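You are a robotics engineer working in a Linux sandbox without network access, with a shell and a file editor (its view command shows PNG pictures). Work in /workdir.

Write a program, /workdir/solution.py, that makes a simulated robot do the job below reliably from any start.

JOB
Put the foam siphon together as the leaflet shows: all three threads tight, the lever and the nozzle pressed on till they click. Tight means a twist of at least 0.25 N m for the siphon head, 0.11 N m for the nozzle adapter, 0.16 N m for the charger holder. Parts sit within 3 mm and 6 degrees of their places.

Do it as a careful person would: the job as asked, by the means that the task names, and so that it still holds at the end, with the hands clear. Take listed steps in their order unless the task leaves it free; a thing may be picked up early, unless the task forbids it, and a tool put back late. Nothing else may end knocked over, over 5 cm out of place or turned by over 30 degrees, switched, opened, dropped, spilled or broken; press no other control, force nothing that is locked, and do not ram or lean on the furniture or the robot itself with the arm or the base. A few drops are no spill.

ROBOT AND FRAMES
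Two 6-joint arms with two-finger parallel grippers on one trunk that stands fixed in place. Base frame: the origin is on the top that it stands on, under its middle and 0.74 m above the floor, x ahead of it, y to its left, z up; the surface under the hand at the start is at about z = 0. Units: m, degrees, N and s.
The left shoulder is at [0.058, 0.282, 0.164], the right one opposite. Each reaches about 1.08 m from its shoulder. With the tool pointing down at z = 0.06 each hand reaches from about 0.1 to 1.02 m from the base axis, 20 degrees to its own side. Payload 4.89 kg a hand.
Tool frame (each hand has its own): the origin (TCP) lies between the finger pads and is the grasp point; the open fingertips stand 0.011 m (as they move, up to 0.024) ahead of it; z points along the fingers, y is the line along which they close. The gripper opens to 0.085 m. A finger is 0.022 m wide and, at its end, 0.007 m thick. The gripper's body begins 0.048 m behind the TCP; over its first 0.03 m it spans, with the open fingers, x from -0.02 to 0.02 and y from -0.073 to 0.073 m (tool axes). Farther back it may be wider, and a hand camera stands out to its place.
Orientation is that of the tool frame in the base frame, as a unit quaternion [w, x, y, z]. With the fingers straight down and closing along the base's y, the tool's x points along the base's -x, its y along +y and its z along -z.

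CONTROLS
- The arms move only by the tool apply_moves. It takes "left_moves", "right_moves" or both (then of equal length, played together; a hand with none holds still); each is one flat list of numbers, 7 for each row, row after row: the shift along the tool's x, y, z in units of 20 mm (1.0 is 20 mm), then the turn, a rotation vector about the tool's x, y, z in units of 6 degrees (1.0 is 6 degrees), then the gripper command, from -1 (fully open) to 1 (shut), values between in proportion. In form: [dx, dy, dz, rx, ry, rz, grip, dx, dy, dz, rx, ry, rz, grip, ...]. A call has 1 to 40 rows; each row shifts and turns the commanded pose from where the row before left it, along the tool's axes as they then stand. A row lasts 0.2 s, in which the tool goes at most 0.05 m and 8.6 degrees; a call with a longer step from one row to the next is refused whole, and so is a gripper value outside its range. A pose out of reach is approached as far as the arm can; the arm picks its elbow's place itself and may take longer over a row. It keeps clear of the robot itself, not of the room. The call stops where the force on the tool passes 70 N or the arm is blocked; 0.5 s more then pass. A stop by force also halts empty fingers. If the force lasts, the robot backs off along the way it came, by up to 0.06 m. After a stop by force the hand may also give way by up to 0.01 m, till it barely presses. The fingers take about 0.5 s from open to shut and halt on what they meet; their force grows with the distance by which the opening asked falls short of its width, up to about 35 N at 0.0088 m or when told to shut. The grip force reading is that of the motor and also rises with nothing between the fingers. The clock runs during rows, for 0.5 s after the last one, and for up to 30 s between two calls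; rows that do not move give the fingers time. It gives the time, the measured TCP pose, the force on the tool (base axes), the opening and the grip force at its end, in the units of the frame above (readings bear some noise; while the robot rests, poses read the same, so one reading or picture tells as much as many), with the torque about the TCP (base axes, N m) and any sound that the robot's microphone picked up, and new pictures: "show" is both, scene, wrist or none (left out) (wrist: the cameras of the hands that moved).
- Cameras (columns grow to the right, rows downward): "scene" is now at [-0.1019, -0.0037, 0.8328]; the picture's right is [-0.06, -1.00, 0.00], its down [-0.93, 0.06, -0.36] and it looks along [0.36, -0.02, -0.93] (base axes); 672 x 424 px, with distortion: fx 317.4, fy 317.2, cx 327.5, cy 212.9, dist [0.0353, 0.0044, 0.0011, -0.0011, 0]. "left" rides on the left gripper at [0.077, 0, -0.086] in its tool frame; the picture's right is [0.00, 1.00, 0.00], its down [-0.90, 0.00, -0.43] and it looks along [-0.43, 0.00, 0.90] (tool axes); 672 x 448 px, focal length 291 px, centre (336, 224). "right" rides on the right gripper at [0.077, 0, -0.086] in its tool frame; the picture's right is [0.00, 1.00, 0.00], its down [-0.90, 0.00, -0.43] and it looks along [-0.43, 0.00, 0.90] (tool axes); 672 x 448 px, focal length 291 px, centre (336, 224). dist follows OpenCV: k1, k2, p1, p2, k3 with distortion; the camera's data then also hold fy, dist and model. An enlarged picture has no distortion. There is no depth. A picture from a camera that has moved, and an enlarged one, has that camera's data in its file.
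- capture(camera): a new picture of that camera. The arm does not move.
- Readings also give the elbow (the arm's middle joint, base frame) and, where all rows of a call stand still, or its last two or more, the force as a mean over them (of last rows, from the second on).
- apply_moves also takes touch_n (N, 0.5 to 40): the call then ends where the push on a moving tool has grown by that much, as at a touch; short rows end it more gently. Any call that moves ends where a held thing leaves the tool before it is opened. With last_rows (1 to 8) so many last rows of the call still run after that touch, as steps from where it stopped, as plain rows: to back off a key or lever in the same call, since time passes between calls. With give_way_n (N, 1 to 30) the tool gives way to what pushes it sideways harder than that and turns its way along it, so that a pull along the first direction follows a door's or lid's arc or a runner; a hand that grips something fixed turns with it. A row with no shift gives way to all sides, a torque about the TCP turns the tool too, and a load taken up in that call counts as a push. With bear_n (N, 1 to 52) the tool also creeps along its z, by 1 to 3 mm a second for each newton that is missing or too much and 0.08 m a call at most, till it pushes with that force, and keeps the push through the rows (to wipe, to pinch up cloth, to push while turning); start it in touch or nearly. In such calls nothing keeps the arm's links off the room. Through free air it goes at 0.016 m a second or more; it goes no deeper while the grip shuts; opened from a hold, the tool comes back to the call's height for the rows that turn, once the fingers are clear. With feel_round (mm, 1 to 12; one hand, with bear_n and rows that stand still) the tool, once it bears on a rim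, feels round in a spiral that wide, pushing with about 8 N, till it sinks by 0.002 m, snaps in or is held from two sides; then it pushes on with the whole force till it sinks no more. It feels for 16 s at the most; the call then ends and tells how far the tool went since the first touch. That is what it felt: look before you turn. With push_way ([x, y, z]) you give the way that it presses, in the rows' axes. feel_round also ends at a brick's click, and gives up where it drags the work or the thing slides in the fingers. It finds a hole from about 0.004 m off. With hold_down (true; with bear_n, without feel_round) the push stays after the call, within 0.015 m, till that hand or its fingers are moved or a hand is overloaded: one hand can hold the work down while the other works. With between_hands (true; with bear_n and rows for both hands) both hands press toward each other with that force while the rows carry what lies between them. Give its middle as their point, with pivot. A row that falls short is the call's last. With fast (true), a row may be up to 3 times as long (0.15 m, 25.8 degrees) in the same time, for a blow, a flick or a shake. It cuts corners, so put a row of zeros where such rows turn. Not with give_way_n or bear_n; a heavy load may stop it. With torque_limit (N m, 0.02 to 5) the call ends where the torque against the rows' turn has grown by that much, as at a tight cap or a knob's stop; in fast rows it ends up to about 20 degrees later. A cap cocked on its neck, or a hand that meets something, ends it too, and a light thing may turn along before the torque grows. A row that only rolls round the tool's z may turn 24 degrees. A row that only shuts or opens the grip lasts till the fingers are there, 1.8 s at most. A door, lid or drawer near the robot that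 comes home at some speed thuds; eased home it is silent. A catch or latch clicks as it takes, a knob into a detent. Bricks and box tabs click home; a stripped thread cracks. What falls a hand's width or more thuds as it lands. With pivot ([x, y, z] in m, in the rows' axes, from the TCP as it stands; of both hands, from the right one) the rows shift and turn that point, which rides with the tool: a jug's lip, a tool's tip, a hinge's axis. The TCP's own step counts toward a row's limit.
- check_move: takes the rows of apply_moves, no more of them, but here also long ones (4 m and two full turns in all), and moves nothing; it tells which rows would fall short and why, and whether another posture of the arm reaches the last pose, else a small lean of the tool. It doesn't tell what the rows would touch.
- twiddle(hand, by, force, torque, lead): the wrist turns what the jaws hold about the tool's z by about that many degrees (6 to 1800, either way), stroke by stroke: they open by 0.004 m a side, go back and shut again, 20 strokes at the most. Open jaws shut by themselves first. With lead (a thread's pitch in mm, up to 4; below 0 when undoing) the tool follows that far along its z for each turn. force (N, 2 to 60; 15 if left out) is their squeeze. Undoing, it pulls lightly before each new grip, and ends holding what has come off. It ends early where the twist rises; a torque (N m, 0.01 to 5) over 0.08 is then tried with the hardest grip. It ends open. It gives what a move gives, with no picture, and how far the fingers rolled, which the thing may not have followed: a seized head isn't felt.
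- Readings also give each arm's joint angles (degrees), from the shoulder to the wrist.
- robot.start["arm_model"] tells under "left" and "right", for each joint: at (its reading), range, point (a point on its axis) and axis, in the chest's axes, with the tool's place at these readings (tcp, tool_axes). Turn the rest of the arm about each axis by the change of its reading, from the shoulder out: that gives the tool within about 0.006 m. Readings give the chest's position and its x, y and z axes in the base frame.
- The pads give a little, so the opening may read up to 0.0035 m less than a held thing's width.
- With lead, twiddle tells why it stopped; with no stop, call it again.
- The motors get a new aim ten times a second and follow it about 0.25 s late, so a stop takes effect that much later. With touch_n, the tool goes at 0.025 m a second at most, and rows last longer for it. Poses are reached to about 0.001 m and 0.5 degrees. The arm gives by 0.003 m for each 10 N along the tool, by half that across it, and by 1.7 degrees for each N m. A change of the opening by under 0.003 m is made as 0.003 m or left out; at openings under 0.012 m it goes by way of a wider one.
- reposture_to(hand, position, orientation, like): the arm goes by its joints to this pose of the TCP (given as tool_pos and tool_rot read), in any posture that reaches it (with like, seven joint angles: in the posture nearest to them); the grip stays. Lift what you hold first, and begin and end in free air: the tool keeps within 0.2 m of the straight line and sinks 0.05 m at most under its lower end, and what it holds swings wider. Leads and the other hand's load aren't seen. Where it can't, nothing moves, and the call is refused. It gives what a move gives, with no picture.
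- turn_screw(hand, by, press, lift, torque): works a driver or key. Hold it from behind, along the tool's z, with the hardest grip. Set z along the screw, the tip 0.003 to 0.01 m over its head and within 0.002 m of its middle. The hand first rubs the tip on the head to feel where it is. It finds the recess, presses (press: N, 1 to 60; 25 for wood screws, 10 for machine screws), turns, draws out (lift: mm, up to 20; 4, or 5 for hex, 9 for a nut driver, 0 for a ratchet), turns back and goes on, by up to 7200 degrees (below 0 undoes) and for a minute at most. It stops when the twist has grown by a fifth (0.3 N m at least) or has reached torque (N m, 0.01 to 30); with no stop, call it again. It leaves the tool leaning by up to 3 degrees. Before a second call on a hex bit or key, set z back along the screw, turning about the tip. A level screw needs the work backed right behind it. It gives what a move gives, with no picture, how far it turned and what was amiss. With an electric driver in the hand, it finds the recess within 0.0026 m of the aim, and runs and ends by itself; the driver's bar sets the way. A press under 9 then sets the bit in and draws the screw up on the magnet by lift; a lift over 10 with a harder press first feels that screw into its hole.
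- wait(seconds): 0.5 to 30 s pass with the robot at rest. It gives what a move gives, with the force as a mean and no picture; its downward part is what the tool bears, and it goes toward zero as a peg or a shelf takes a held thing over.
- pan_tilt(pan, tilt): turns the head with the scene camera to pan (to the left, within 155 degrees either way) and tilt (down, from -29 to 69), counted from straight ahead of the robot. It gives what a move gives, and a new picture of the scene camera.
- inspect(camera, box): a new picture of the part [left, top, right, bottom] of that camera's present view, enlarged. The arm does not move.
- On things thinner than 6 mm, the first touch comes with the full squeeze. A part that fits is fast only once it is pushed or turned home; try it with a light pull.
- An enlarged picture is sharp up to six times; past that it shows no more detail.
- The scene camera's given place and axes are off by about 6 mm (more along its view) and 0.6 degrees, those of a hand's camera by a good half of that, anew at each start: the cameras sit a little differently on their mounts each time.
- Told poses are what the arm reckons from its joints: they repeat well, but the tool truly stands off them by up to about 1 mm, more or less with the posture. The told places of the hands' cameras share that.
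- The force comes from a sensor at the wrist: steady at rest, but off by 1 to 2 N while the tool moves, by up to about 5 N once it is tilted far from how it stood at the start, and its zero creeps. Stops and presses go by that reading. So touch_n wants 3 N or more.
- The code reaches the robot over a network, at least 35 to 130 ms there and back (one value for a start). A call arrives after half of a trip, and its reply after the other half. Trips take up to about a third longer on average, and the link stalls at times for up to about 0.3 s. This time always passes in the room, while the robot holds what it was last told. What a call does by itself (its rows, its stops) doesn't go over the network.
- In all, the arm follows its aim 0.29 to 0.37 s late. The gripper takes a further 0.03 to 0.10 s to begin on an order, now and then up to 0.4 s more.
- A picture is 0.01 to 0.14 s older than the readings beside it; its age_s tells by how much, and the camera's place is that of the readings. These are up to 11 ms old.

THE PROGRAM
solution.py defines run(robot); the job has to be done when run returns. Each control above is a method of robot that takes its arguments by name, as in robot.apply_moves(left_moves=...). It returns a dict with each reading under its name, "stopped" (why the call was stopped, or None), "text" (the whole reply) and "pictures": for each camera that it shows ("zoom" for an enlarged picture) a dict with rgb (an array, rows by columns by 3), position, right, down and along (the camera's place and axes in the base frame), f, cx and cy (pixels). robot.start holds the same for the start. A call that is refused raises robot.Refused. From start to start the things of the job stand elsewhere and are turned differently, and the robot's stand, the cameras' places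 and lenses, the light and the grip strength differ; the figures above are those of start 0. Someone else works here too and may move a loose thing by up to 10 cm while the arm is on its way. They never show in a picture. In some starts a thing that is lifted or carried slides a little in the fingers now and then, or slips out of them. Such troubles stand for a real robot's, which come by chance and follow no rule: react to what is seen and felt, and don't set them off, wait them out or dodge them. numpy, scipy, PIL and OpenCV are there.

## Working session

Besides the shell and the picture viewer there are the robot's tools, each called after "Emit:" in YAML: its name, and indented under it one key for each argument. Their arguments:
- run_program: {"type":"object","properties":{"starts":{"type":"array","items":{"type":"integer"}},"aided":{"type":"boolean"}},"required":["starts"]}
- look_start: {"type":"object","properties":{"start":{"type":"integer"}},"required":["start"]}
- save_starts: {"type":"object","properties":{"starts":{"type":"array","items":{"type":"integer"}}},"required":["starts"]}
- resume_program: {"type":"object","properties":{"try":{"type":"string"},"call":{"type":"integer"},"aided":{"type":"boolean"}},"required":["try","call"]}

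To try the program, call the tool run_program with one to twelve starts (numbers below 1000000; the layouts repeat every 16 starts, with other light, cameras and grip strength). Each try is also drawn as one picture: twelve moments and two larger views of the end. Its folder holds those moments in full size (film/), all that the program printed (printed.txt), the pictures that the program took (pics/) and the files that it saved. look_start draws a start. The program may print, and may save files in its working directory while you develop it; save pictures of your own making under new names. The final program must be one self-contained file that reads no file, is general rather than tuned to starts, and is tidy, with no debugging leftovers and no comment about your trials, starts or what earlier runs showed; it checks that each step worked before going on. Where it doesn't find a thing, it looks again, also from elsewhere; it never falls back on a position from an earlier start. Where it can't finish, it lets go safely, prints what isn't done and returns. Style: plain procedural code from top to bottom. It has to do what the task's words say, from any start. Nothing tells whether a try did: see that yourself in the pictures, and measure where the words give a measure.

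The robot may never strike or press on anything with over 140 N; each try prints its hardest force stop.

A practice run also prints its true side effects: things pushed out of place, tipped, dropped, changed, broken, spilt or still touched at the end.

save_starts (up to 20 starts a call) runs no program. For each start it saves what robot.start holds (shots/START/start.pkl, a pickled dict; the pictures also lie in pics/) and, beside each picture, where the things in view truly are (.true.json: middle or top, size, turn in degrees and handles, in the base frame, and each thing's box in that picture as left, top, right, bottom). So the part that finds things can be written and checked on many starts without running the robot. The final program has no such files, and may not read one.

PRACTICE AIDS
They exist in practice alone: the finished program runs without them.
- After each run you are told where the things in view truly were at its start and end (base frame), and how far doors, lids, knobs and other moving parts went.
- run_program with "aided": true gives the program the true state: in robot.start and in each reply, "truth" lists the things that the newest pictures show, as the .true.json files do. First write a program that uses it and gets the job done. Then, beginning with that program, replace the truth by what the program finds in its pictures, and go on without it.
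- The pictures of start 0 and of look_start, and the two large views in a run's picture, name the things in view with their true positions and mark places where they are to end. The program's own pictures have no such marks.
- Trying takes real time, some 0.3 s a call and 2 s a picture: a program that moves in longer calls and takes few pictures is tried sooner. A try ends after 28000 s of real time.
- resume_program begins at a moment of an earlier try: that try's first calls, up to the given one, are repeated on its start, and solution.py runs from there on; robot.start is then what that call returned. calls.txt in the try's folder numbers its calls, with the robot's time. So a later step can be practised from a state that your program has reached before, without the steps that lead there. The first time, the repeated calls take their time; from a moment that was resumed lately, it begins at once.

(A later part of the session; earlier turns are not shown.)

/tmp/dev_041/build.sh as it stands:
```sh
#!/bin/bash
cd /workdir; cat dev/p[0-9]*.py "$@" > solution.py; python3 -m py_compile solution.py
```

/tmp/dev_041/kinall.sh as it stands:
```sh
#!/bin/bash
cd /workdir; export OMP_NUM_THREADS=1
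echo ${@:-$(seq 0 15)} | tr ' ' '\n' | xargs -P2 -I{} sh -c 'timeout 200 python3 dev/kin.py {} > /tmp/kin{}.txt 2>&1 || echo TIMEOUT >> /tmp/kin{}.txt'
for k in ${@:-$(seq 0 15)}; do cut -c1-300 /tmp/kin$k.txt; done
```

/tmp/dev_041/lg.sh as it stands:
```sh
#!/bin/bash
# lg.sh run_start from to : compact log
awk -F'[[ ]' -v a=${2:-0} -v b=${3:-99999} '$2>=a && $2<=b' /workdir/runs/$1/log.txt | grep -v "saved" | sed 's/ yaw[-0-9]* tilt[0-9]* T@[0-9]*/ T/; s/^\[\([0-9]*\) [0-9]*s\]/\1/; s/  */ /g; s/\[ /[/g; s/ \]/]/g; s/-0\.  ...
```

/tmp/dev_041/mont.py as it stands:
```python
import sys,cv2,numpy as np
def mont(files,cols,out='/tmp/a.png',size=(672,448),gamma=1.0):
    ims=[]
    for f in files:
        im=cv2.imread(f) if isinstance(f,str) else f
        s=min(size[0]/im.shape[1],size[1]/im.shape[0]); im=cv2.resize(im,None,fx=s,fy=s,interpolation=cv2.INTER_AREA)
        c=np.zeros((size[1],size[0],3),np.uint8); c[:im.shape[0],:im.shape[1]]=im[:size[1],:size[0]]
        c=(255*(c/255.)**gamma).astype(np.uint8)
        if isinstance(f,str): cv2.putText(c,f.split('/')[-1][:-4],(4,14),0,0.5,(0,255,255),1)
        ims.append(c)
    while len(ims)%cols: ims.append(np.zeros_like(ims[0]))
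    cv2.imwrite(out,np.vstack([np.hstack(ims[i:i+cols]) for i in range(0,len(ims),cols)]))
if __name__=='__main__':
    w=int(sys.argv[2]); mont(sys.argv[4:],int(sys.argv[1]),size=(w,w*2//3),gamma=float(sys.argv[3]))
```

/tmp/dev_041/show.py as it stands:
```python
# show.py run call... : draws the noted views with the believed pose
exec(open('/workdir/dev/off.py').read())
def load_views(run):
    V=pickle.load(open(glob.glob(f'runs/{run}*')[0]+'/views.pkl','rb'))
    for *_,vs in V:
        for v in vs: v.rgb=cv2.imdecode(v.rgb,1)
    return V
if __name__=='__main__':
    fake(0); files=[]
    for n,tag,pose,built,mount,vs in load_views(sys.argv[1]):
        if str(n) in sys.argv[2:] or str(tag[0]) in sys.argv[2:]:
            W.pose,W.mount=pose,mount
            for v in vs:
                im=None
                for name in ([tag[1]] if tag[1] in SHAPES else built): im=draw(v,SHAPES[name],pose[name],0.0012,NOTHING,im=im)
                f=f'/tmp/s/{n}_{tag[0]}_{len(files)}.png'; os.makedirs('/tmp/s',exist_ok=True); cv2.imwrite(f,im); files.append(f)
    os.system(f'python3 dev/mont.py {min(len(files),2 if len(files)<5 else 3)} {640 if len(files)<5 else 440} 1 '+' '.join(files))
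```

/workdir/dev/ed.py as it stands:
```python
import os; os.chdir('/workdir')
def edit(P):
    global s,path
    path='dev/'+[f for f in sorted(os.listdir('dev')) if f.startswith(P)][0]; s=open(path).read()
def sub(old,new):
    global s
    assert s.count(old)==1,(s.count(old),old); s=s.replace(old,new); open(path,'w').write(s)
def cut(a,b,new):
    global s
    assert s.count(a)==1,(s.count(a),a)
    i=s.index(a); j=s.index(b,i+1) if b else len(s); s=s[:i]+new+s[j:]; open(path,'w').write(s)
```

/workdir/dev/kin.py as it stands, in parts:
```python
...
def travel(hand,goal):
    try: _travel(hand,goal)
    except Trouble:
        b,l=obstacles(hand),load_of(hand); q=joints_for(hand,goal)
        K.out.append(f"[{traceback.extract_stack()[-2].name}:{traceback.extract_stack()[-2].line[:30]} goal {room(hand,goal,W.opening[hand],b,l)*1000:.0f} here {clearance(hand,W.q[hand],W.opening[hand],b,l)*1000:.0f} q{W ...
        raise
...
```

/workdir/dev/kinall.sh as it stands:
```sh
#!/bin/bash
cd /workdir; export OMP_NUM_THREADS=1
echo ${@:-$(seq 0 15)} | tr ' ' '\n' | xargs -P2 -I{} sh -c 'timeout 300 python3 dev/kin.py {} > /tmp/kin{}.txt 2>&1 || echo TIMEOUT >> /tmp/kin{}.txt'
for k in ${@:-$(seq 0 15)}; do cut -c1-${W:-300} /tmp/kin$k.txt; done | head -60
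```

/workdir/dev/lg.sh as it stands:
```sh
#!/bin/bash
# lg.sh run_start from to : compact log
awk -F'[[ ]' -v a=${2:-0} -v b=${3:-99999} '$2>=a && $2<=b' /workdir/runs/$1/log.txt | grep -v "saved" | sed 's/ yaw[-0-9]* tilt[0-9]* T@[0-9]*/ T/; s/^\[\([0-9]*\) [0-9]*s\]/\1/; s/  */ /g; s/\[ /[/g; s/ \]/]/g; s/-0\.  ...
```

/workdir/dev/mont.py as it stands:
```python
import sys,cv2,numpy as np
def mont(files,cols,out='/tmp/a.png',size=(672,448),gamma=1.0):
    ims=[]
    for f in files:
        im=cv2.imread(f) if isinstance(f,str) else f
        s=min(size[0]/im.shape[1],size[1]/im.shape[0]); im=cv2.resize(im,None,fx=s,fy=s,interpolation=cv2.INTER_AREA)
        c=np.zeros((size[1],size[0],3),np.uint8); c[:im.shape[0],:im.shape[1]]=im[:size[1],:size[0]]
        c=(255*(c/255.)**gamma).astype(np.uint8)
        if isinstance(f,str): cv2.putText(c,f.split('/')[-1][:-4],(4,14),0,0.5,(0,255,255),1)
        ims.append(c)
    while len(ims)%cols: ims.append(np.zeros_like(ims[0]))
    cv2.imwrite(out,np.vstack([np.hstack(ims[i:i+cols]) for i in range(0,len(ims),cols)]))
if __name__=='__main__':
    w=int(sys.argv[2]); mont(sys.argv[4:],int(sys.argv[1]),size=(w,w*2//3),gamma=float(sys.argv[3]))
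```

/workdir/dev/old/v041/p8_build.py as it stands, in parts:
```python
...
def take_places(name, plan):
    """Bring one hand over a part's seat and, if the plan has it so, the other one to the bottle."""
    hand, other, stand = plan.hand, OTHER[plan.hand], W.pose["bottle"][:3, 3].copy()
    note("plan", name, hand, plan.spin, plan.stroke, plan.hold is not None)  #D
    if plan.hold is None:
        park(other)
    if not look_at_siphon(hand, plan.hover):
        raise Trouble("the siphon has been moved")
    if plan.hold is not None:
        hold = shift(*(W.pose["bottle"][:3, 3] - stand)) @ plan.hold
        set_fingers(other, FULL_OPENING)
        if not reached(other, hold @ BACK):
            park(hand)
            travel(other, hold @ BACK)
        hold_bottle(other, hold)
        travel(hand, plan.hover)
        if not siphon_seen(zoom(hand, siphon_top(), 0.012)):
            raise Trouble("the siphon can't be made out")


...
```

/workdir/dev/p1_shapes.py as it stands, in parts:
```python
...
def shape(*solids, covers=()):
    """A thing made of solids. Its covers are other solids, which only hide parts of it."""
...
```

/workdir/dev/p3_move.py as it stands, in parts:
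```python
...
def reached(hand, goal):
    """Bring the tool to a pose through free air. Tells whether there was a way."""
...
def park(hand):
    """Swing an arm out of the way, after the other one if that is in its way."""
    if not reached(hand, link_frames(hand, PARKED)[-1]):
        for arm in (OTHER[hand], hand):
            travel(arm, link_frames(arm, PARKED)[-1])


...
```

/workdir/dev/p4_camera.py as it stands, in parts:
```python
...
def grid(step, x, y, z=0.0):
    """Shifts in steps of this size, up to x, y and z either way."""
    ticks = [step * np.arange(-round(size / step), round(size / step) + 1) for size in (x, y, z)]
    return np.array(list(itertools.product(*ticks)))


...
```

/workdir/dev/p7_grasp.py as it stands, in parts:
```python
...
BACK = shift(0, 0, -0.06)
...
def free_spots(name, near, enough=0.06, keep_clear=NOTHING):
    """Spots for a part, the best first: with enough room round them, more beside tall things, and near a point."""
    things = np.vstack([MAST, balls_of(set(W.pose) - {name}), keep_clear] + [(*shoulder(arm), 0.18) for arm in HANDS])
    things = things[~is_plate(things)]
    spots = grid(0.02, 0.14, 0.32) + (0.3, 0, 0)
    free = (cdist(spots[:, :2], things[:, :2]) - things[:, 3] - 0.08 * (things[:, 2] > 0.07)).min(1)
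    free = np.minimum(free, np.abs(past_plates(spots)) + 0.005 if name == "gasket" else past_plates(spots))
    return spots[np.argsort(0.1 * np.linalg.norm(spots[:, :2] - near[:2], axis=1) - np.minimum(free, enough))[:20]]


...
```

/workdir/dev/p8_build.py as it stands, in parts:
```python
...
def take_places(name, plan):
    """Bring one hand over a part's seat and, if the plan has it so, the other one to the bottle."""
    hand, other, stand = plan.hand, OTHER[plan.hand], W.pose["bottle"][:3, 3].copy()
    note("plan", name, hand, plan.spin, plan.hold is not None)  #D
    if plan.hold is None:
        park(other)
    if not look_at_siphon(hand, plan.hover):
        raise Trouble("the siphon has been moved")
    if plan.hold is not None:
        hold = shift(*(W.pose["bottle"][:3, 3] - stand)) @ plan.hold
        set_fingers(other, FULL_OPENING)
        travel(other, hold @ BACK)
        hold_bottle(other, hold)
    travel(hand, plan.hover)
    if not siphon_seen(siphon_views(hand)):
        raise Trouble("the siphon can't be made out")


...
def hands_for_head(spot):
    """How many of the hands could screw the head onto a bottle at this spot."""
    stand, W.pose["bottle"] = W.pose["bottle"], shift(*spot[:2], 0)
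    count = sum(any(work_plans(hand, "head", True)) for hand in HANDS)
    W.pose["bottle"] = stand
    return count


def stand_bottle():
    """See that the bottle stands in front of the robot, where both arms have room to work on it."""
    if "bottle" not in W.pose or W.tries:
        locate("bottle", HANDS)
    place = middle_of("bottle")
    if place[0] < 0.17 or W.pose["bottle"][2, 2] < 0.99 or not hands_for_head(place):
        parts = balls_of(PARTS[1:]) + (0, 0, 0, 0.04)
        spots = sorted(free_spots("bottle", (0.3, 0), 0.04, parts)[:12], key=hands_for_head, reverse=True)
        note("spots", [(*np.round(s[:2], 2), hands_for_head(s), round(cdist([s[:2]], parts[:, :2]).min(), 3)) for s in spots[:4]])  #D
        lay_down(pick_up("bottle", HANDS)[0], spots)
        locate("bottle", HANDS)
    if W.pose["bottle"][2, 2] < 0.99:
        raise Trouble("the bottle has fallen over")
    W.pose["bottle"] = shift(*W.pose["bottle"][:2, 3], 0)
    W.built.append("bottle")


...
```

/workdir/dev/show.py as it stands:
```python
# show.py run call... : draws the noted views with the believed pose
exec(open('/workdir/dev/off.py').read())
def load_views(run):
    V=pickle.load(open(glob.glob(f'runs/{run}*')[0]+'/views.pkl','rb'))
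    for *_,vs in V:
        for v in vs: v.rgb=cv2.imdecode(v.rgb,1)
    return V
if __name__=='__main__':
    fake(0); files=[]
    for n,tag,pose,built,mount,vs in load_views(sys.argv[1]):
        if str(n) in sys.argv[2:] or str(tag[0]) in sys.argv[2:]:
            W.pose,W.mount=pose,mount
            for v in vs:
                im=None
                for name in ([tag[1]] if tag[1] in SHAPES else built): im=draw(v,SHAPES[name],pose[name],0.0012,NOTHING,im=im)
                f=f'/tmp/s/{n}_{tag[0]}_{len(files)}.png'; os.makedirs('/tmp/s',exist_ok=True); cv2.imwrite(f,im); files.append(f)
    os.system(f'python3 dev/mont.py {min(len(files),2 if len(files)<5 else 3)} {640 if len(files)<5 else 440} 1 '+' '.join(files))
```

```bash
cd /workdir; export OMP_NUM_THREADS=1; cat > /tmp/e.py <<'E'
exec(open('/workdir/dev/ed.py').read())
edit('p7')
sub("spots = grid(0.02, 0.14, 0.32) + (0.3, 0, 0)","spots = grid(0.02, 0.14, 0.32) + (0.32, 0, 0)")
edit('p8')
sub('''        travel(other, hold @ BACK)
''','''        if not reached(other, hold @ BACK):
            park(hand)
            travel(other, hold @ BACK)
''')
sub('''[(*np.round(s[:2], 2), hands_for_head(s), round(cdist([s[:2]], parts[:, :2]).min(), 3)) for s in spots[:4]]''','''np.round(spots[:3], 2)[:, :2].tolist()''')
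E
python3 /tmp/e.py;  W=330 dev/kinall.sh; dev/build.sh dev/dbg.py
```

```text
layout 0 [0.2948 0.043 ]
  nozzle 6s sim119: way right -1 15 42; laid nozzle [ 0.18 -0.1   0.  ]; way right 1 0 16; plan left 210 True
layout 1 [0.3243 0.1074]
  adapter 8s sim173: way right -1 30 21; laid adapter [0.18 0.04 0.  ]; way right 1 0 21; plan left 140 True
layout 2 [0.3076 0.015 ]
  adapter 8s sim162: way left -1 30 36; laid adapter [ 0.38 -0.22  0.  ]; way left 1 0 21; plan right 40 True
layout 3 [0.1246 0.1003]
  bottle 27s sim47: spots [[0.18, -0.04], [0.18, -0.02], [0.18, 0.0]]; way right -1 0 45; laid bottle [ 0.18 -0.04  0.  ]
  valve 9s sim103: way left -1 45 12; laid valve [0.3  0.18 0.  ]; way right 0 0 12; plan right 0 False
layout 4 [0.2978 0.0496]
  holder 7s sim176: way left -1 0 60; laid holder [ 0.38 -0.28  0.  ]; way left 1 0 30; plan right 40 True
layout 5 [ 0.3838 -0.0796]
layout 6 [0.2236 0.0365]
layout 7 [0.2717 0.0553]
layout 8 [ 0.3066 -0.0488]
  adapter 8s sim220: way left -1 18 21; laid adapter [0.18 0.1  0.  ]; way right 1 0 21; plan left 180 True
layout 9 [0.1317 0.098 ]
  bottle 19s sim44: spots [[0.4, 0.16], [0.4, 0.18], [0.4, 0.2]]; way right -1 0 45; laid bottle [0.4  0.16 0.  ]
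layout 10 [0.0256 0.1708]
  bottle 35s sim43: spots [[0.3, -0.16], [0.32, -0.16], [0.34, -0.16]]; way left -1 0 45; laid bottle [ 0.3  -0.16  0.  ]
layout 11 [ 0.1381 -0.1412]
  bottle 24s sim44: spots [[0.26, 0.0], [0.26, 0.02], [0.24, 0.04]]; way left -1 0 45; laid bottle [0.26 0.   0.  ]
  adapter 8s sim200: way right -1 15 21; laid adapter [ 0.38 -0.28  0.  ]; way left 1 0 21; plan right 220 True
  lever 4s sim150: way right -1 0 16; laid lever [ 0.36 -0.28  0.  ]; way left 1 0 4; plan right 0 True
layout 12 [0.0593 0.1247]
  bottle 33s sim42: spots [[0.3, -0.16], [0.34, 0.08], [0.28, -0.16]]; way left -1 0 45; laid bottle [ 0.3  -0.16  0.  ]
layout 13 [0.1153 0.0833]
  bottle 30s sim63: spots [[0.3, -0.16], [0.32, -0.16], [0.4, 0.02]]; way right -1 0 45; laid bottle [ 0.3  -0.16  0.  ]
layout 14 [0.3908 0.0449]
layout 15 [0.3918 0.0745]
  lever 4s sim120: way right -1 0 16; laid lever [0.22 0.04 0.  ]; way right 1 0 4; plan left 0 True
```

Emit:
run_program:
  starts: [6,7,8,9,10,11,12,13]
  aided: true

```text
start 6: the program ran to its end; ended at 1306 s after 648 calls; force stops 0; side effects: none; picture: runs/046_start6/film.png
truly, at the start (base frame, m): siphon bottle middle [0.223, 0.034, 0.073], turned -14.0 degrees; infusion sieve middle [0.409, 0.263, 0.018], turned 42.0 degrees; head gasket middle [0.24, 0.15, 0.023], turned 90.0 degrees; gas charger middle [0.097, -0.008, 0.033], turned 120.0 degrees; siphon head middle [0.24, 0.351, 0.028], turned 34.0 degrees; nozzle adapter middle [0.205, -0.206, 0.019], turned 82.0 degrees; siphon lever middle [0.387, -0.168, 0.008], turned 24.0 degrees; charger holder middle [0.122, 0.137, 0.015], turned 69.0 degrees; foam nozzle middle [0.406, 0.129, 0.008], turned -32.0 degrees; siphon leaflet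 middle [0.581, 0.09, 0.133], turned -98.0 degrees; charger rack middle [0.267, -0.165, 0.019], turned -82.0 degrees
truly, at the end (base frame, m): siphon bottle middle [0.222, 0.036, 0.073], turned -14.0 degrees; infusion sieve middle [0.222, 0.036, 0.14], turned 21.0 degrees; head gasket middle [0.222, 0.036, 0.15], turned 150.0 degrees; piston valve middle [0.207, 0.032, 0.18], turned -62.0 degrees; gas charger middle [0.237, 0.04, 0.2], turned 135.0 degrees; siphon head middle [0.222, 0.036, 0.162], turned 13.0 degrees; nozzle adapter middle [0.207, 0.032, 0.189], turned -82.0 degrees; siphon lever middle [0.228, -0.003, 0.169], turned 14.0 degrees; charger holder middle [0.237, 0.039, 0.21], turned 152.0 degrees; foam nozzle middle [0.207, 0.032, 0.218], turned 99.0 degrees
calls 648 real 1958

start 7: the program ran to its end; ended at 1284 s after 642 calls; force stops 0; side effects: none; picture: runs/046_start7/film.png
truly, at the start (base frame, m): siphon bottle middle [0.272, 0.055, 0.073], turned 126.0 degrees; infusion sieve middle [0.061, 0.204, 0.018], turned 53.0 degrees; head gasket middle [0.24, 0.15, 0.023], turned 90.0 degrees; piston valve middle [0.121, 0.172, 0.012], turned -22.0 degrees; gas charger middle [0.41, 0.02, 0.033], turned -166.0 degrees; siphon head middle [0.375, 0.117, 0.032], turned -44.0 degrees; nozzle adapter middle [0.164, 0.049, 0.011], turned -135.0 degrees; siphon lever middle [0.397, 0.222, 0.008], turned -85.0 degrees; charger holder middle [0.248, -0.067, 0.023], turned 99.0 degrees; foam nozzle middle [0.322, -0.021, 0.008], turned 7.0 degrees; siphon leaflet middle [0.558, -0.068, 0.133], turned -88.0 degrees; gun valve middle [0.348, -0.401, 0.029], turned 90.0 degrees
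truly, at the end (base frame, m): siphon bottle middle [0.272, 0.057, 0.073], turned 124.0 degrees; infusion sieve middle [0.273, 0.057, 0.14], turned 31.0 degrees; head gasket middle [0.273, 0.057, 0.15], turned 78.0 degrees; piston valve middle [0.259, 0.05, 0.18], turned -45.0 degrees; gas charger middle [0.286, 0.064, 0.2], turned -160.0 degrees; siphon head middle [0.272, 0.057, 0.162], turned 30.0 degrees; nozzle adapter middle [0.259, 0.05, 0.189], turned -128.0 degrees; siphon lever middle [0.288, 0.022, 0.169], turned 29.0 degrees; charger holder middle [0.285, 0.065, 0.21], turned 45.0 degrees; foam nozzle middle [0.259, 0.05, 0.218], turned -149.0 degrees
calls 642 real 1917

start 8: the program ran to its end; ended at 1780 s after 817 calls; force stops 0; side effects: none; picture: runs/046_start8/film.png
truly, at the start (base frame, m): siphon bottle middle [0.307, -0.05, 0.073], turned 176.0 degrees; infusion sieve middle [0.185, -0.062, 0.018], turned -40.0 degrees; head gasket middle [0.281, 0.093, 0.023], turned 79.0 degrees; gas charger middle [0.367, -0.404, 0.033], turned 147.0 degrees; siphon head middle [0.135, 0.105, 0.028], turned 146.0 degrees; nozzle adapter middle [0.065, -0.068, 0.011], turned 82.0 degrees; siphon lever middle [0.102, -0.255, 0.008], turned 150.0 degrees; charger holder middle [0.157, -0.273, 0.023], turned 65.0 degrees; foam nozzle middle [0.38, -0.081, 0.008], turned 95.0 degrees; siphon leaflet middle [0.595, -0.078, 0.133], turned -85.0 degrees; gun valve middle [0.348, -0.501, 0.029], turned 90.0 degrees; gun valve middle [0.303, -0.501, 0.029], turned 90.0 degrees; gun valve middle [0.348, -0.549, 0.029], turned 90.0 degrees; gun valve middle [0.303, -0.549, 0.029], turned 90.0 degrees; gun valve middle [0.258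, -0.501, 0.029], turned 90.0 degrees; gun valve middle [0.258, -0.549, 0.029], turned 90.0 degrees
truly, at the end (base frame, m): siphon bottle middle [0.309, -0.049, 0.073], turned 178.0 degrees; infusion sieve middle [0.31, -0.049, 0.14], turned -74.0 degrees; head gasket middle [0.309, -0.049, 0.15], turned 80.0 degrees; piston valve middle [0.296, -0.057, 0.18], turned 157.0 degrees; siphon head middle [0.309, -0.049, 0.162], turned 29.0 degrees; nozzle adapter middle [0.296, -0.057, 0.189], turned 35.0 degrees; siphon lever middle [0.326, -0.084, 0.169], turned 29.0 degrees; charger holder middle [0.323, -0.042, 0.21], turned 116.0 degrees; foam nozzle middle [0.296, -0.057, 0.218], turned 100.0 degrees
calls 817 real 2324

start 9: the program ran to its end; ended at 1113 s after 488 calls; force stops 0; side effects: none; picture: runs/046_start9/film.png
truly, at the start (base frame, m): siphon bottle middle [0.133, 0.097, 0.073], turned -48.0 degrees; infusion sieve middle [0.106, -0.038, 0.018], turned -101.0 degrees; head gasket middle [0.24, 0.05, 0.023], turned 90.0 degrees; piston valve middle [0.274, 0.239, 0.012], turned 147.0 degrees; gas charger middle [0.232, -0.088, 0.033], turned 40.0 degrees; siphon head middle [0.31, -0.059, 0.028], turned -78.0 degrees; nozzle adapter middle [0.142, -0.146, 0.011], turned 62.0 degrees; siphon lever middle [0.415, -0.055, 0.008], turned 38.0 degrees; charger holder middle [0.296, -0.415, 0.015], turned -13.0 degrees; foam nozzle middle [0.178, -0.051, 0.008], turned 24.0 degrees; siphon leaflet middle [0.578, -0.12, 0.133], turned -91.0 degrees; gun valve middle [0.348, -0.501, 0.029], turned 90.0 degrees; gun valve middle [0.348, -0.549, 0.029], turned 90.0 degrees; sieve rack middle [0.28, 0.095, 0.017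], turned -90.0 degrees; valve rack middle [0.28, -0.525, 0.008], turned -90.0 degrees
truly, at the end (base frame, m): siphon bottle middle [0.4, 0.159, 0.073], turned -35.0 degrees; gas charger middle [0.232, -0.088, 0.033], turned 40.0 degrees; siphon head middle [0.4, 0.159, 0.162], turned -74.0 degrees; nozzle adapter middle [0.396, 0.174, 0.189], turned -57.0 degrees; siphon lever middle [0.461, -0.021, 0.008], turned 11.0 degrees; charger holder middle [0.296, -0.415, 0.015], turned -13.0 degrees; foam nozzle middle [0.178, -0.051, 0.008], turned 24.0 degrees
Not done: lever, charger, holder, nozzle
calls 488 real 1452

start 10: the program ran to its end; ended at 1589 s after 685 calls; force stops 0; side effects: none; picture: runs/046_start10/film.png
truly, at the start (base frame, m): siphon bottle middle [0.024, 0.172, 0.073], turned 8.0 degrees; infusion sieve middle [0.128, 0.158, 0.018], turned -9.0 degrees; head gasket middle [0.24, 0.25, 0.023], turned 90.0 degrees; piston valve middle [0.389, 0.448, 0.012], turned 71.0 degrees; gas charger middle [0.396, 0.058, 0.033], turned 27.0 degrees; siphon head middle [0.246, 0.149, 0.028], turned 82.0 degrees; nozzle adapter middle [0.351, 0.05, 0.018], turned 168.0 degrees; siphon lever middle [0.37, 0.129, 0.008], turned 35.0 degrees; charger holder middle [0.11, 0.078, 0.015], turned -83.0 degrees; foam nozzle middle [0.106, 0.217, 0.008], turned -153.0 degrees; siphon leaflet middle [0.56, 0.102, 0.133], turned -90.0 degrees; charger rack middle [0.28, -0.035, 0.019], turned -90.0 degrees
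truly, at the end (base frame, m): siphon bottle middle [0.299, -0.162, 0.073], turned 22.0 degrees; infusion sieve middle [0.299, -0.163, 0.14], turned -59.0 degrees; head gasket middle [0.299, -0.162, 0.15], turned 37.0 degrees; piston valve middle [0.285, -0.167, 0.18], turned 28.0 degrees; gas charger middle [0.314, -0.158, 0.2], turned 13.0 degrees; siphon head middle [0.299, -0.162, 0.162], turned 20.0 degrees; nozzle adapter middle [0.285, -0.167, 0.189], turned -124.0 degrees; siphon lever middle [0.309, -0.2, 0.169], turned 20.0 degrees; charger holder middle [0.313, -0.157, 0.21], turned 24.0 degrees; foam nozzle middle [0.339, -0.045, 0.016], turned -95.0 degrees
Not done: nozzle
calls 685 real 2180

start 11: the program ran to its end; ended at 1612 s after 745 calls; force stops 0; side effects: none; picture: runs/046_start11/film.png
truly, at the start (base frame, m): siphon bottle middle [0.139, -0.14, 0.073], turned -173.0 degrees; infusion sieve middle [0.094, 0.264, 0.018], turned -172.0 degrees; head gasket middle [0.24, 0.15, 0.023], turned 90.0 degrees; gas charger middle [0.443, -0.076, 0.033], turned 178.0 degrees; siphon head middle [0.136, -0.008, 0.028], turned -58.0 degrees; nozzle adapter middle [0.474, -0.195, 0.011], turned 12.0 degrees; siphon lever middle [0.359, -0.026, 0.008], turned 180.0 degrees; charger holder middle [0.269, -0.112, 0.023], turned -12.0 degrees; foam nozzle middle [0.409, 0.137, 0.008], turned -103.0 degrees; soda gun leaflet middle [0.579, -0.64, 0.133], turned -90.0 degrees; siphon leaflet middle [0.583, 0.053, 0.133], turned -88.0 degrees; gun valve middle [0.348, -0.449, 0.029], turned 90.0 degrees; gun valve middle [0.348, -0.401, 0.029], turned 90.0 degrees; gun valve middle [0.303, -0.449, 0.029], turned 90.0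 degrees; gun valve middle [0.303, -0.401, 0.029], turned 90.0 degrees; valve rack middle [0.28, -0.425, 0.008], turned -90.0 degrees
truly, at the end (base frame, m): siphon bottle middle [0.26, 0.001, 0.073], turned -145.0 degrees; head gasket middle [0.26, 0.001, 0.15], turned 77.0 degrees; piston valve middle [0.263, 0.016, 0.18], turned -81.0 degrees; gas charger middle [0.256, -0.014, 0.2], turned 161.0 degrees; siphon head middle [0.26, 0.001, 0.162], turned -103.0 degrees; nozzle adapter middle [0.263, 0.016, 0.189], turned -25.0 degrees; siphon lever middle [0.223, 0.012, 0.169], turned -103.0 degrees; charger holder middle [0.257, -0.014, 0.21], turned 36.0 degrees; foam nozzle middle [0.263, 0.016, 0.218], turned 24.0 degrees
calls 745 real 2218

start 12: the program ran to its end; ended at 1557 s after 681 calls; force stops 0; side effects: none; picture: runs/046_start12/film.png
truly, at the start (base frame, m): siphon bottle middle [0.06, 0.125, 0.073], turned -86.0 degrees; head gasket middle [0.233, 0.244, 0.023], turned 87.0 degrees; gas charger middle [0.305, 0.15, 0.033], turned 47.0 degrees; siphon head middle [0.412, 0.185, 0.028], turned -107.0 degrees; nozzle adapter middle [0.405, -0.144, 0.011], turned 168.0 degrees; siphon lever middle [0.416, 0.098, 0.008], turned 29.0 degrees; charger holder middle [0.237, 0.115, 0.015], turned 65.0 degrees; foam nozzle middle [0.154, -0.049, 0.008], turned 107.0 degrees; siphon leaflet middle [0.581, 0.014, 0.133], turned -95.0 degrees; charger rack middle [0.28, -0.035, 0.019], turned -90.0 degrees
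truly, at the end (base frame, m): siphon bottle middle [0.3, -0.161, 0.073], turned -83.0 degrees; infusion sieve middle [0.299, -0.161, 0.14], turned 173.0 degrees; head gasket middle [0.299, -0.161, 0.15], turned 110.0 degrees; piston valve middle [0.312, -0.152, 0.18], turned -148.0 degrees; gas charger middle [0.288, -0.17, 0.2], turned 5.0 degrees; siphon head middle [0.3, -0.161, 0.162], turned -143.0 degrees; nozzle adapter middle [0.312, -0.152, 0.189], turned 91.0 degrees; siphon lever middle [0.279, -0.128, 0.169], turned -143.0 degrees; charger holder middle [0.288, -0.17, 0.21], turned 117.0 degrees; foam nozzle middle [0.312, -0.152, 0.218], turned -59.0 degrees
calls 681 real 2085

start 13: the program ran to its end; ended at 1604 s after 718 calls; force stops 0; side effects: none; picture: runs/046_start13/film.png
truly, at the start (base frame, m): siphon bottle middle [0.116, 0.083, 0.073], turned -79.0 degrees; infusion sieve middle [0.401, 0.228, 0.018], turned 176.0 degrees; head gasket middle [0.219, 0.249, 0.023], turned 91.0 degrees; gas charger middle [0.418, -0.156, 0.033], turned -134.0 degrees; siphon head middle [0.467, 0.35, 0.028], turned 118.0 degrees; nozzle adapter middle [0.308, 0.114, 0.011], turned -16.0 degrees; siphon lever middle [0.139, 0.168, 0.008], turned 91.0 degrees; charger holder middle [0.099, -0.047, 0.015], turned 157.0 degrees; foam nozzle middle [0.248, 0.093, 0.008], turned -166.0 degrees; siphon leaflet middle [0.59, 0.047, 0.133], turned -91.0 degrees; charger rack middle [0.28, -0.035, 0.019], turned -90.0 degrees; gun valve middle [0.347, -0.301, 0.029], turned 90.0 degrees
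truly, at the end (base frame, m): siphon bottle middle [0.302, -0.161, 0.073], turned -127.0 degrees; infusion sieve middle [0.301, -0.161, 0.14], turned 144.0 degrees; head gasket middle [0.302, -0.161, 0.15], turned 55.0 degrees; gas charger middle [0.303, -0.146, 0.2], turned -140.0 degrees; siphon head middle [0.302, -0.161, 0.162], turned 85.0 degrees; nozzle adapter middle [0.3, -0.176, 0.189], turned 149.0 degrees; siphon lever middle [0.34, -0.167, 0.169], turned 86.0 degrees; charger holder middle [0.303, -0.146, 0.21], turned 126.0 degrees; foam nozzle middle [0.3, -0.176, 0.218], turned -167.0 degrees
calls 718 real 2469
```

```bash
cd /workdir; for k in 6 7 8 9 10 11 12 13; do echo "== $k"; W=150 dev/lg.sh 046_start$k | grep -E "TROUBLE|felt|tight|STOP|MOVED|thud|met |nudged|room" | cut -c1-170 | head -24; done
```

```text
== 6
147 nudged [-0.2 0.9 -12.7 0.1 0.2 -0.1] [-0.3, 0.2, 0.5]
152 nudged [0 -0.3 -12.9 -0.2 0.2 -0.2] [-0.7, 0.7, 0.5]
228 tight head 0.22 0.28 0.38 0.46 0.37 0.73
315 STOP stopped in row 4 (right hand): it sank and bears again, or is held from two sides
315 felt adapter [-2.7 -1 40.3 0.4 -0.3 0.2] the right tool went since the first touch: [0.0005, 0.0018, -0.0066] | stopped in row 4 (right hand): it 
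383 tight adapter 0.05 0.07 0.07 0.07 0.04 0.06 0.05 0.06 0.08 0.06 0.09 0.11 0.12 0.07 0.13 0.13 0.12 0.11 0.17 0.11 0.16 0.16 0.16 0.2 0.2 0.22 0.23
436 STOP stopped in row 4 (right hand): it sank and bears again, or is held from two sides
436 felt lever [-0.6 -0.7 35.2 0.1 0 0.1] the right tool went since the first touch: [-0.0003, -0.0013, -0.0055] | stopped in row 4 (right hand): it s
574 tight holder 0.14 0.16 0.17 0.2 0.22 0.24 0.28 0.29 0.49
== 7
147 nudged [-0.5 -0.1 -12.8 -0.1 -0.1 -0.3] [-0.1, -0.6, 1.3]
152 nudged [0.2 -0.6 -12.6 0.1 -0.2 0] [0.0, -1.2, 3.2]
227 tight head 0.08 0.32 0.4 0.41 0.63
380 tight adapter 0.03 0.04 0.07 0.07 0.07 0.1 0.08 0.11 0.09 0.13 0.13 0.13 0.12 0.15 0.16 0.13 0.11 0.07 0.02 0.09 0.14 0.14 0.19 0.15 0.17 0.18 0.2
434 STOP stopped in row 4 (left hand): it sank and bears again, or is held from two sides
434 felt lever [-0.2 0.7 33.9 0.8 0.2 -0.3] the left tool went since the first touch: [-0.0003, 0.0003, -0.0054] | stopped in row 4 (left hand): it sa
570 tight holder 0.16 0.17 0.18 0.22 0.25 0.26 0.28 0.28 0.25 0.23 0.16 0.29 0.37
== 8
138 nudged [-0.1 -0.6 -13.2 -0.1 0.1 -0.3] [0.0, -0.2, 3.0]
143 nudged [-0.4 0.6 -13.1 0 0 0.3] [-0.9, -0.3, 3.7]
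161 STOP stopped in row 4 (right hand): the held thing left the tool
162 TROUBLE add_part the head has left the fingers
203 STOP stopped in row 4 (right hand): the held thing left the tool
204 TROUBLE add_part the head has left the fingers
278 tight head 0.24 0.29 0.43 0.28 0.45 0.71
474 tight adapter 0.01 0.01 0.08 0.02 0.1 0.02 0.1 0.06 0.09 0.14 0.12 0.13 0.12 0.12 0.11 0.12 0.19 0.2 0.2 0.17 0.23 0.22 0.19 0.24 0.22 0.18 0.16 0
500 HEARD thud
500 STOP stopped in row 29 (left hand): the held thing left the tool
501 TROUBLE add_part the lever has left the fingers
542 STOP stopped in row 4 (right hand): the held thing left the tool
543 TROUBLE add_part the lever has left the fingers
744 tight holder 0.06 0.1 0.17 0.19 0.19 0.12 0.22 0.26 0.26 0.3 0.33 0.37
== 9
170 nudged [0.3 0 -12.8 0 0.3 0.3] [-0.4, -0.1, 2.5]
175 nudged [0.2 0.1 -13 0.2 -0.2 0.3] [-0.6, 0.7, 2.1]
236 tight head 0.7
327 felt adapter [1.4 0.5 40.2 -0.3 0.2 -0.7] the right tool went since the first touch: [0.0008, -0.0021, -0.0002]
397 tight adapter 0.07 0.06 0.08 0.11 0.08 0.07 0.09 0.1 0.14 0.13 0.14 0.17 0.14 0.14 0.17 0.16 0.09 0.08 0.04 0.11 0.16 0.15 0.17 0.17 0.21 0.2 0.21
422 TROUBLE add_part no way to hand the lever over
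423 HEARD thud, thud
423 STOP stopped in row 15 (left hand): the held thing left the tool
424 TROUBLE lay_down the lever has left the fingers
454 TROUBLE add_part no way to take hold of the lever
462 TROUBLE add_part no way to take hold of the lever
470 TROUBLE add_part no way to take hold of the lever
478 TROUBLE add_part no way to take hold of the lever
486 TROUBLE add_part no way to take hold of the lever
== 10
169 nudged [-0.4 -0.4 -13.1 0.2 0.3 0] [-0.5, -0.6, 4.2]
174 nudged [-0.1 0.7 -13.1 -0.1 0.3 -0.3] [-0.6, -0.2, 3.2]
251 tight head 0.22 0.28 0.35 0.33 0.34 0.58
406 tight adapter 0.07 0.06 0.09 0.08 0.09 0.08 0.13 0.11 0.12 0.14 0.15 0.16 0.17 0.18 0.17 0.18 0.22 0.21 0.19 0.21 0.19 0.22 0.22 0.21 0.18 0.14 0.
566 felt holder [-1.6 0.8 52 -0.8 0.2 -0.7] the left tool went since the first touch: [0.001, 0.0017, -0.004]
604 tight holder 0.14 0.16 0.19 0.19 0.27 0.25 0.26 0.28 0.45
642 HEARD thud
642 STOP stopped in row 21 (left hand): the held thing left the tool
643 TROUBLE take_places the nozzle has left the fingers
643 TROUBLE add_part the nozzle has to be fetched again
653 TROUBLE add_part no way to take hold of the nozzle
661 TROUBLE add_part no way to take hold of the nozzle
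668 TROUBLE add_part no way to take hold of the nozzle
675 TROUBLE add_part no way to take hold of the nozzle
683 TROUBLE add_part no way to take hold of the nozzle
== 11
169 nudged [0.2 0.6 -12.8 -0.4 0 0.1] [-0.3, -0.1, 3.7]
174 nudged [0 -0.6 -12.6 0.2 -0.1 0.2] [0.0, -0.7, 4.2]
245 tight head 0.18 0.19 0.28 0.38 0.64
414 tight adapter 0.08 0.11 0.1 0.11 0.12 0.16 0.16 0.16 0.16 0.12 0.13 0.13 0.15 0.21 0.18 0.21 0.22 0.21 0.24 0.23 0.19 0.18 0.1 0.09 0.05 0.16 0.2 
586 felt holder [0.7 0.6 52 -0.1 1.2 1.1] the left tool went since the first touch: [0.0026, -0.0012, -0.004]
625 tight holder 0.14 0.17 0.18 0.21 0.25 0.28 0.3 0.28 0.33 0.36
650 HEARD thud
650 STOP stopped in row 19 (right hand): the held thing left the tool
651 TROUBLE add_part the nozzle has left the fingers
== 12
179 nudged [0.2 -0.5 -13 0 0 0.3] [-0.3, -0.4, 3.9]
184 nudged [0.4 0.3 -12.7 0 0.4 0] [-0.4, -0.1, 3.1]
247 tight head 0.53 0.56
335 STOP stopped in row 4 (right hand): it sank and bears again, or is held from two sides
335 felt adapter [-0.5 0.2 42 -0.1 0.3 0.3] the right tool went since the first touch: [-0.0002, -0.0002, -0.0065] | stopped in row 4 (right hand): it
403 tight adapter 0.06 0.07 0.07 0.08 0.1 0.1 0.11 0.11 0.08 0.12 0.13 0.12 0.12 0.12 0.12 0.1 0.07 0.02 0.07 0.11 0.12 0.17 0.17 0.16 0.16 0.18 0.18 
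587 tight holder 0.12 0.17 0.16 0.24 0.23 0.29 0.29 0.28 0.44
647 TROUBLE add_part no free way for the right arm
== 13
175 nudged [-0.3 -0.1 -12.9 0.1 -0.2 -0.1] [0.6, -0.5, 2.6]
180 nudged [0.1 -0.3 -12.6 0.1 -0.3 -0.2] [0.6, -0.4, 3.2]
285 tight head 0.29 0.39 0.63
444 tight adapter -0.01 -0.02 0.0 0.03 0.06 0.08 0.02 0.13 0.05 0.04 0.06 0.08 0.09 0.11 0.1 0.17 0.19 0.13 0.16 0.21 0.13 0.15 0.18 0.24 0.22 0.21 0.
601 felt holder [-0.5 0.5 52.3 -0.2 1 -1] the right tool went since the first touch: [0.0007, 0.0018, -0.004]
639 tight holder 0.13 0.12 0.16 0.11 0.21 0.25 0.29 0.28 0.4
```

```bash
cd /workdir; W=170 dev/lg.sh 046_start9 398 463; echo; W=170 dev/lg.sh 046_start10 610 662; python3 dev/show.py 046_start9 454; cp /tmp/a.png /tmp/b.png;  python3 dev/show.py 046_start10 653; python3 -c "
import cv2,numpy as np
a,b=cv2.imread('/tmp/a.png'),cv2.imread('/tmp/b.png'); w=max(a.shape[1],b.shape[1]); f=lambda i:np.pad(i,((0,0),(0,w-i.shape[1]),(0,0)))
cv2.imwrite('/tmp/a.png',np.vstack([f(b),f(a)]))"
```

```text
403 siphon 2 0.44 [-1 0.4 0.3 0.4 0.4 1.2] [399.3 159.3 162.3] T[400 159 162] yaw-74 tilt0
403 seat adapter [0.48 0.43] [0 0.1 0.2 0.2 0.4 0] [394.9 174 189.3] T[396 174 189] yaw-57 tilt0
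405 start lever 0
413 close lever [0.72 0.72 0.49 0.44 0.44 0.37 0.27] [414.3 -55.2 8] T[415 -55 8] yaw38 tilt90
413 way left 1 0 4
416 hover lever 0.64 [0.4 -0.2 0 0 0 0.4] [414.3 -55.2 8] T[415 -55 8] yaw38 tilt90
421 load lever 0.23 0.59 [13.9 -0.5 2.9 0.1 -43.3 -0.6] [414.8 -54.9 68.1] T[415 -55 68] yaw44 tilt90
422 TROUBLE add_part no way to hand the lever over
423 HEARD thud, thud
423 STOP stopped in row 15 (left hand): the held thing left the tool
424 load lever 0.31 0.32 [-0.5 -0.7 -0.3 -0.1 0 -0.2] [350.3 -69.3 267] T[461 -21 8] yaw11 tilt17
424 TROUBLE lay_down the lever has left the fingers
425 start lever 1
430 close lever [0.02 0.02 0.02 0.02 0.02 0.02 0.01] [350.3 -69.3 13.9] T[461 -21 8] yaw11 tilt17
437 close lever [0.03 0.03 0.03 0.03 0.03 0.03 0.02] [350.3 -69.3 13.9] T[461 -21 8] yaw11 tilt17
454 close lever [0.67 0.67 0.67 0.47 0.45 0.43 0.31] [460 -20.9 9.5] T[461 -21 8] yaw11 tilt17
454 TROUBLE add_part no way to take hold of the lever
456 start lever 2
462 close lever [0.63 0.6 0.33 0.3 0.27 0.26 0.25] [461 -20.3 8.9] T[461 -21 8] yaw11 tilt17
462 TROUBLE add_part no way to take hold of the lever

610 siphon 2 0.54 [0 0 -0.5 0.1 0.1 -1.8] [299.7 -162.6 162.3] T[299 -162 162] yaw20 tilt0
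610 seat holder [0.62 0.62] [-0.2 0.4 -1.2 0.2 -0.1 0.1] [313.9 -157.6 210.3] T[313 -157 210] yaw24 tilt0
612 start nozzle 0
620 close nozzle [0.87 0.87 0.87 0.87 0.66 0.66 0.66] [105.1 217.5 8] T[106 217 8] yaw-153 tilt90
620 way right 1 0 16
623 hover nozzle 0.71 [-0.1 -0.5 -0.1 0 0 0.2] [105.1 217.5 8] T[106 217 8] yaw-153 tilt90
628 load nozzle 0.72 0.78 [-0.5 0 0.3 0 -0.2 0.5] [104.7 217.5 67.6] T[106 217 68] yaw101 tilt90
633 load nozzle 0.84 0.84 [-0.1 -0.1 0.2 0 0.4 0] [317.2 155 159] T[318 155 159] yaw-152 tilt58
635 meet nozzle 0.93 [0.5 -0.1 0.3 -0.3 -1.3 0] [317.2 155.1 159] T[318 155 159] yaw-152 tilt58
641 load nozzle 0.64 0.65 [-0.6 0 0 0 1.2 0] [317.8 154.7 158.8] T[318 154 159] yaw-152 tilt58
641 plan nozzle left 0 True
642 HEARD thud
642 STOP stopped in row 21 (left hand): the held thing left the tool
643 load nozzle 0.2 0.35 [0.4 -0.8 -0.4 0.3 -2.6 0] [345.7 -109 302.6] T[339 -47 16] yaw-95 tilt90
643 TROUBLE take_places the nozzle has left the fingers
643 TROUBLE add_part the nozzle has to be fetched again
647 start nozzle 1
653 close nozzle [0.48 0.47 0.45 0.42 0.38 0.38 0.19] [339.2 -111.9 5.1] T[339 -45 16] yaw-95 tilt90
653 TROUBLE add_part no way to take hold of the nozzle
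655 start nozzle 2
661 close nozzle [0.48 0.35 0.33 0.29 0.28 0.25 0.17] [338.4 -111.7 3.8] T[339 -45 16] yaw-95 tilt90
661 TROUBLE add_part no way to take hold of the nozzle
```

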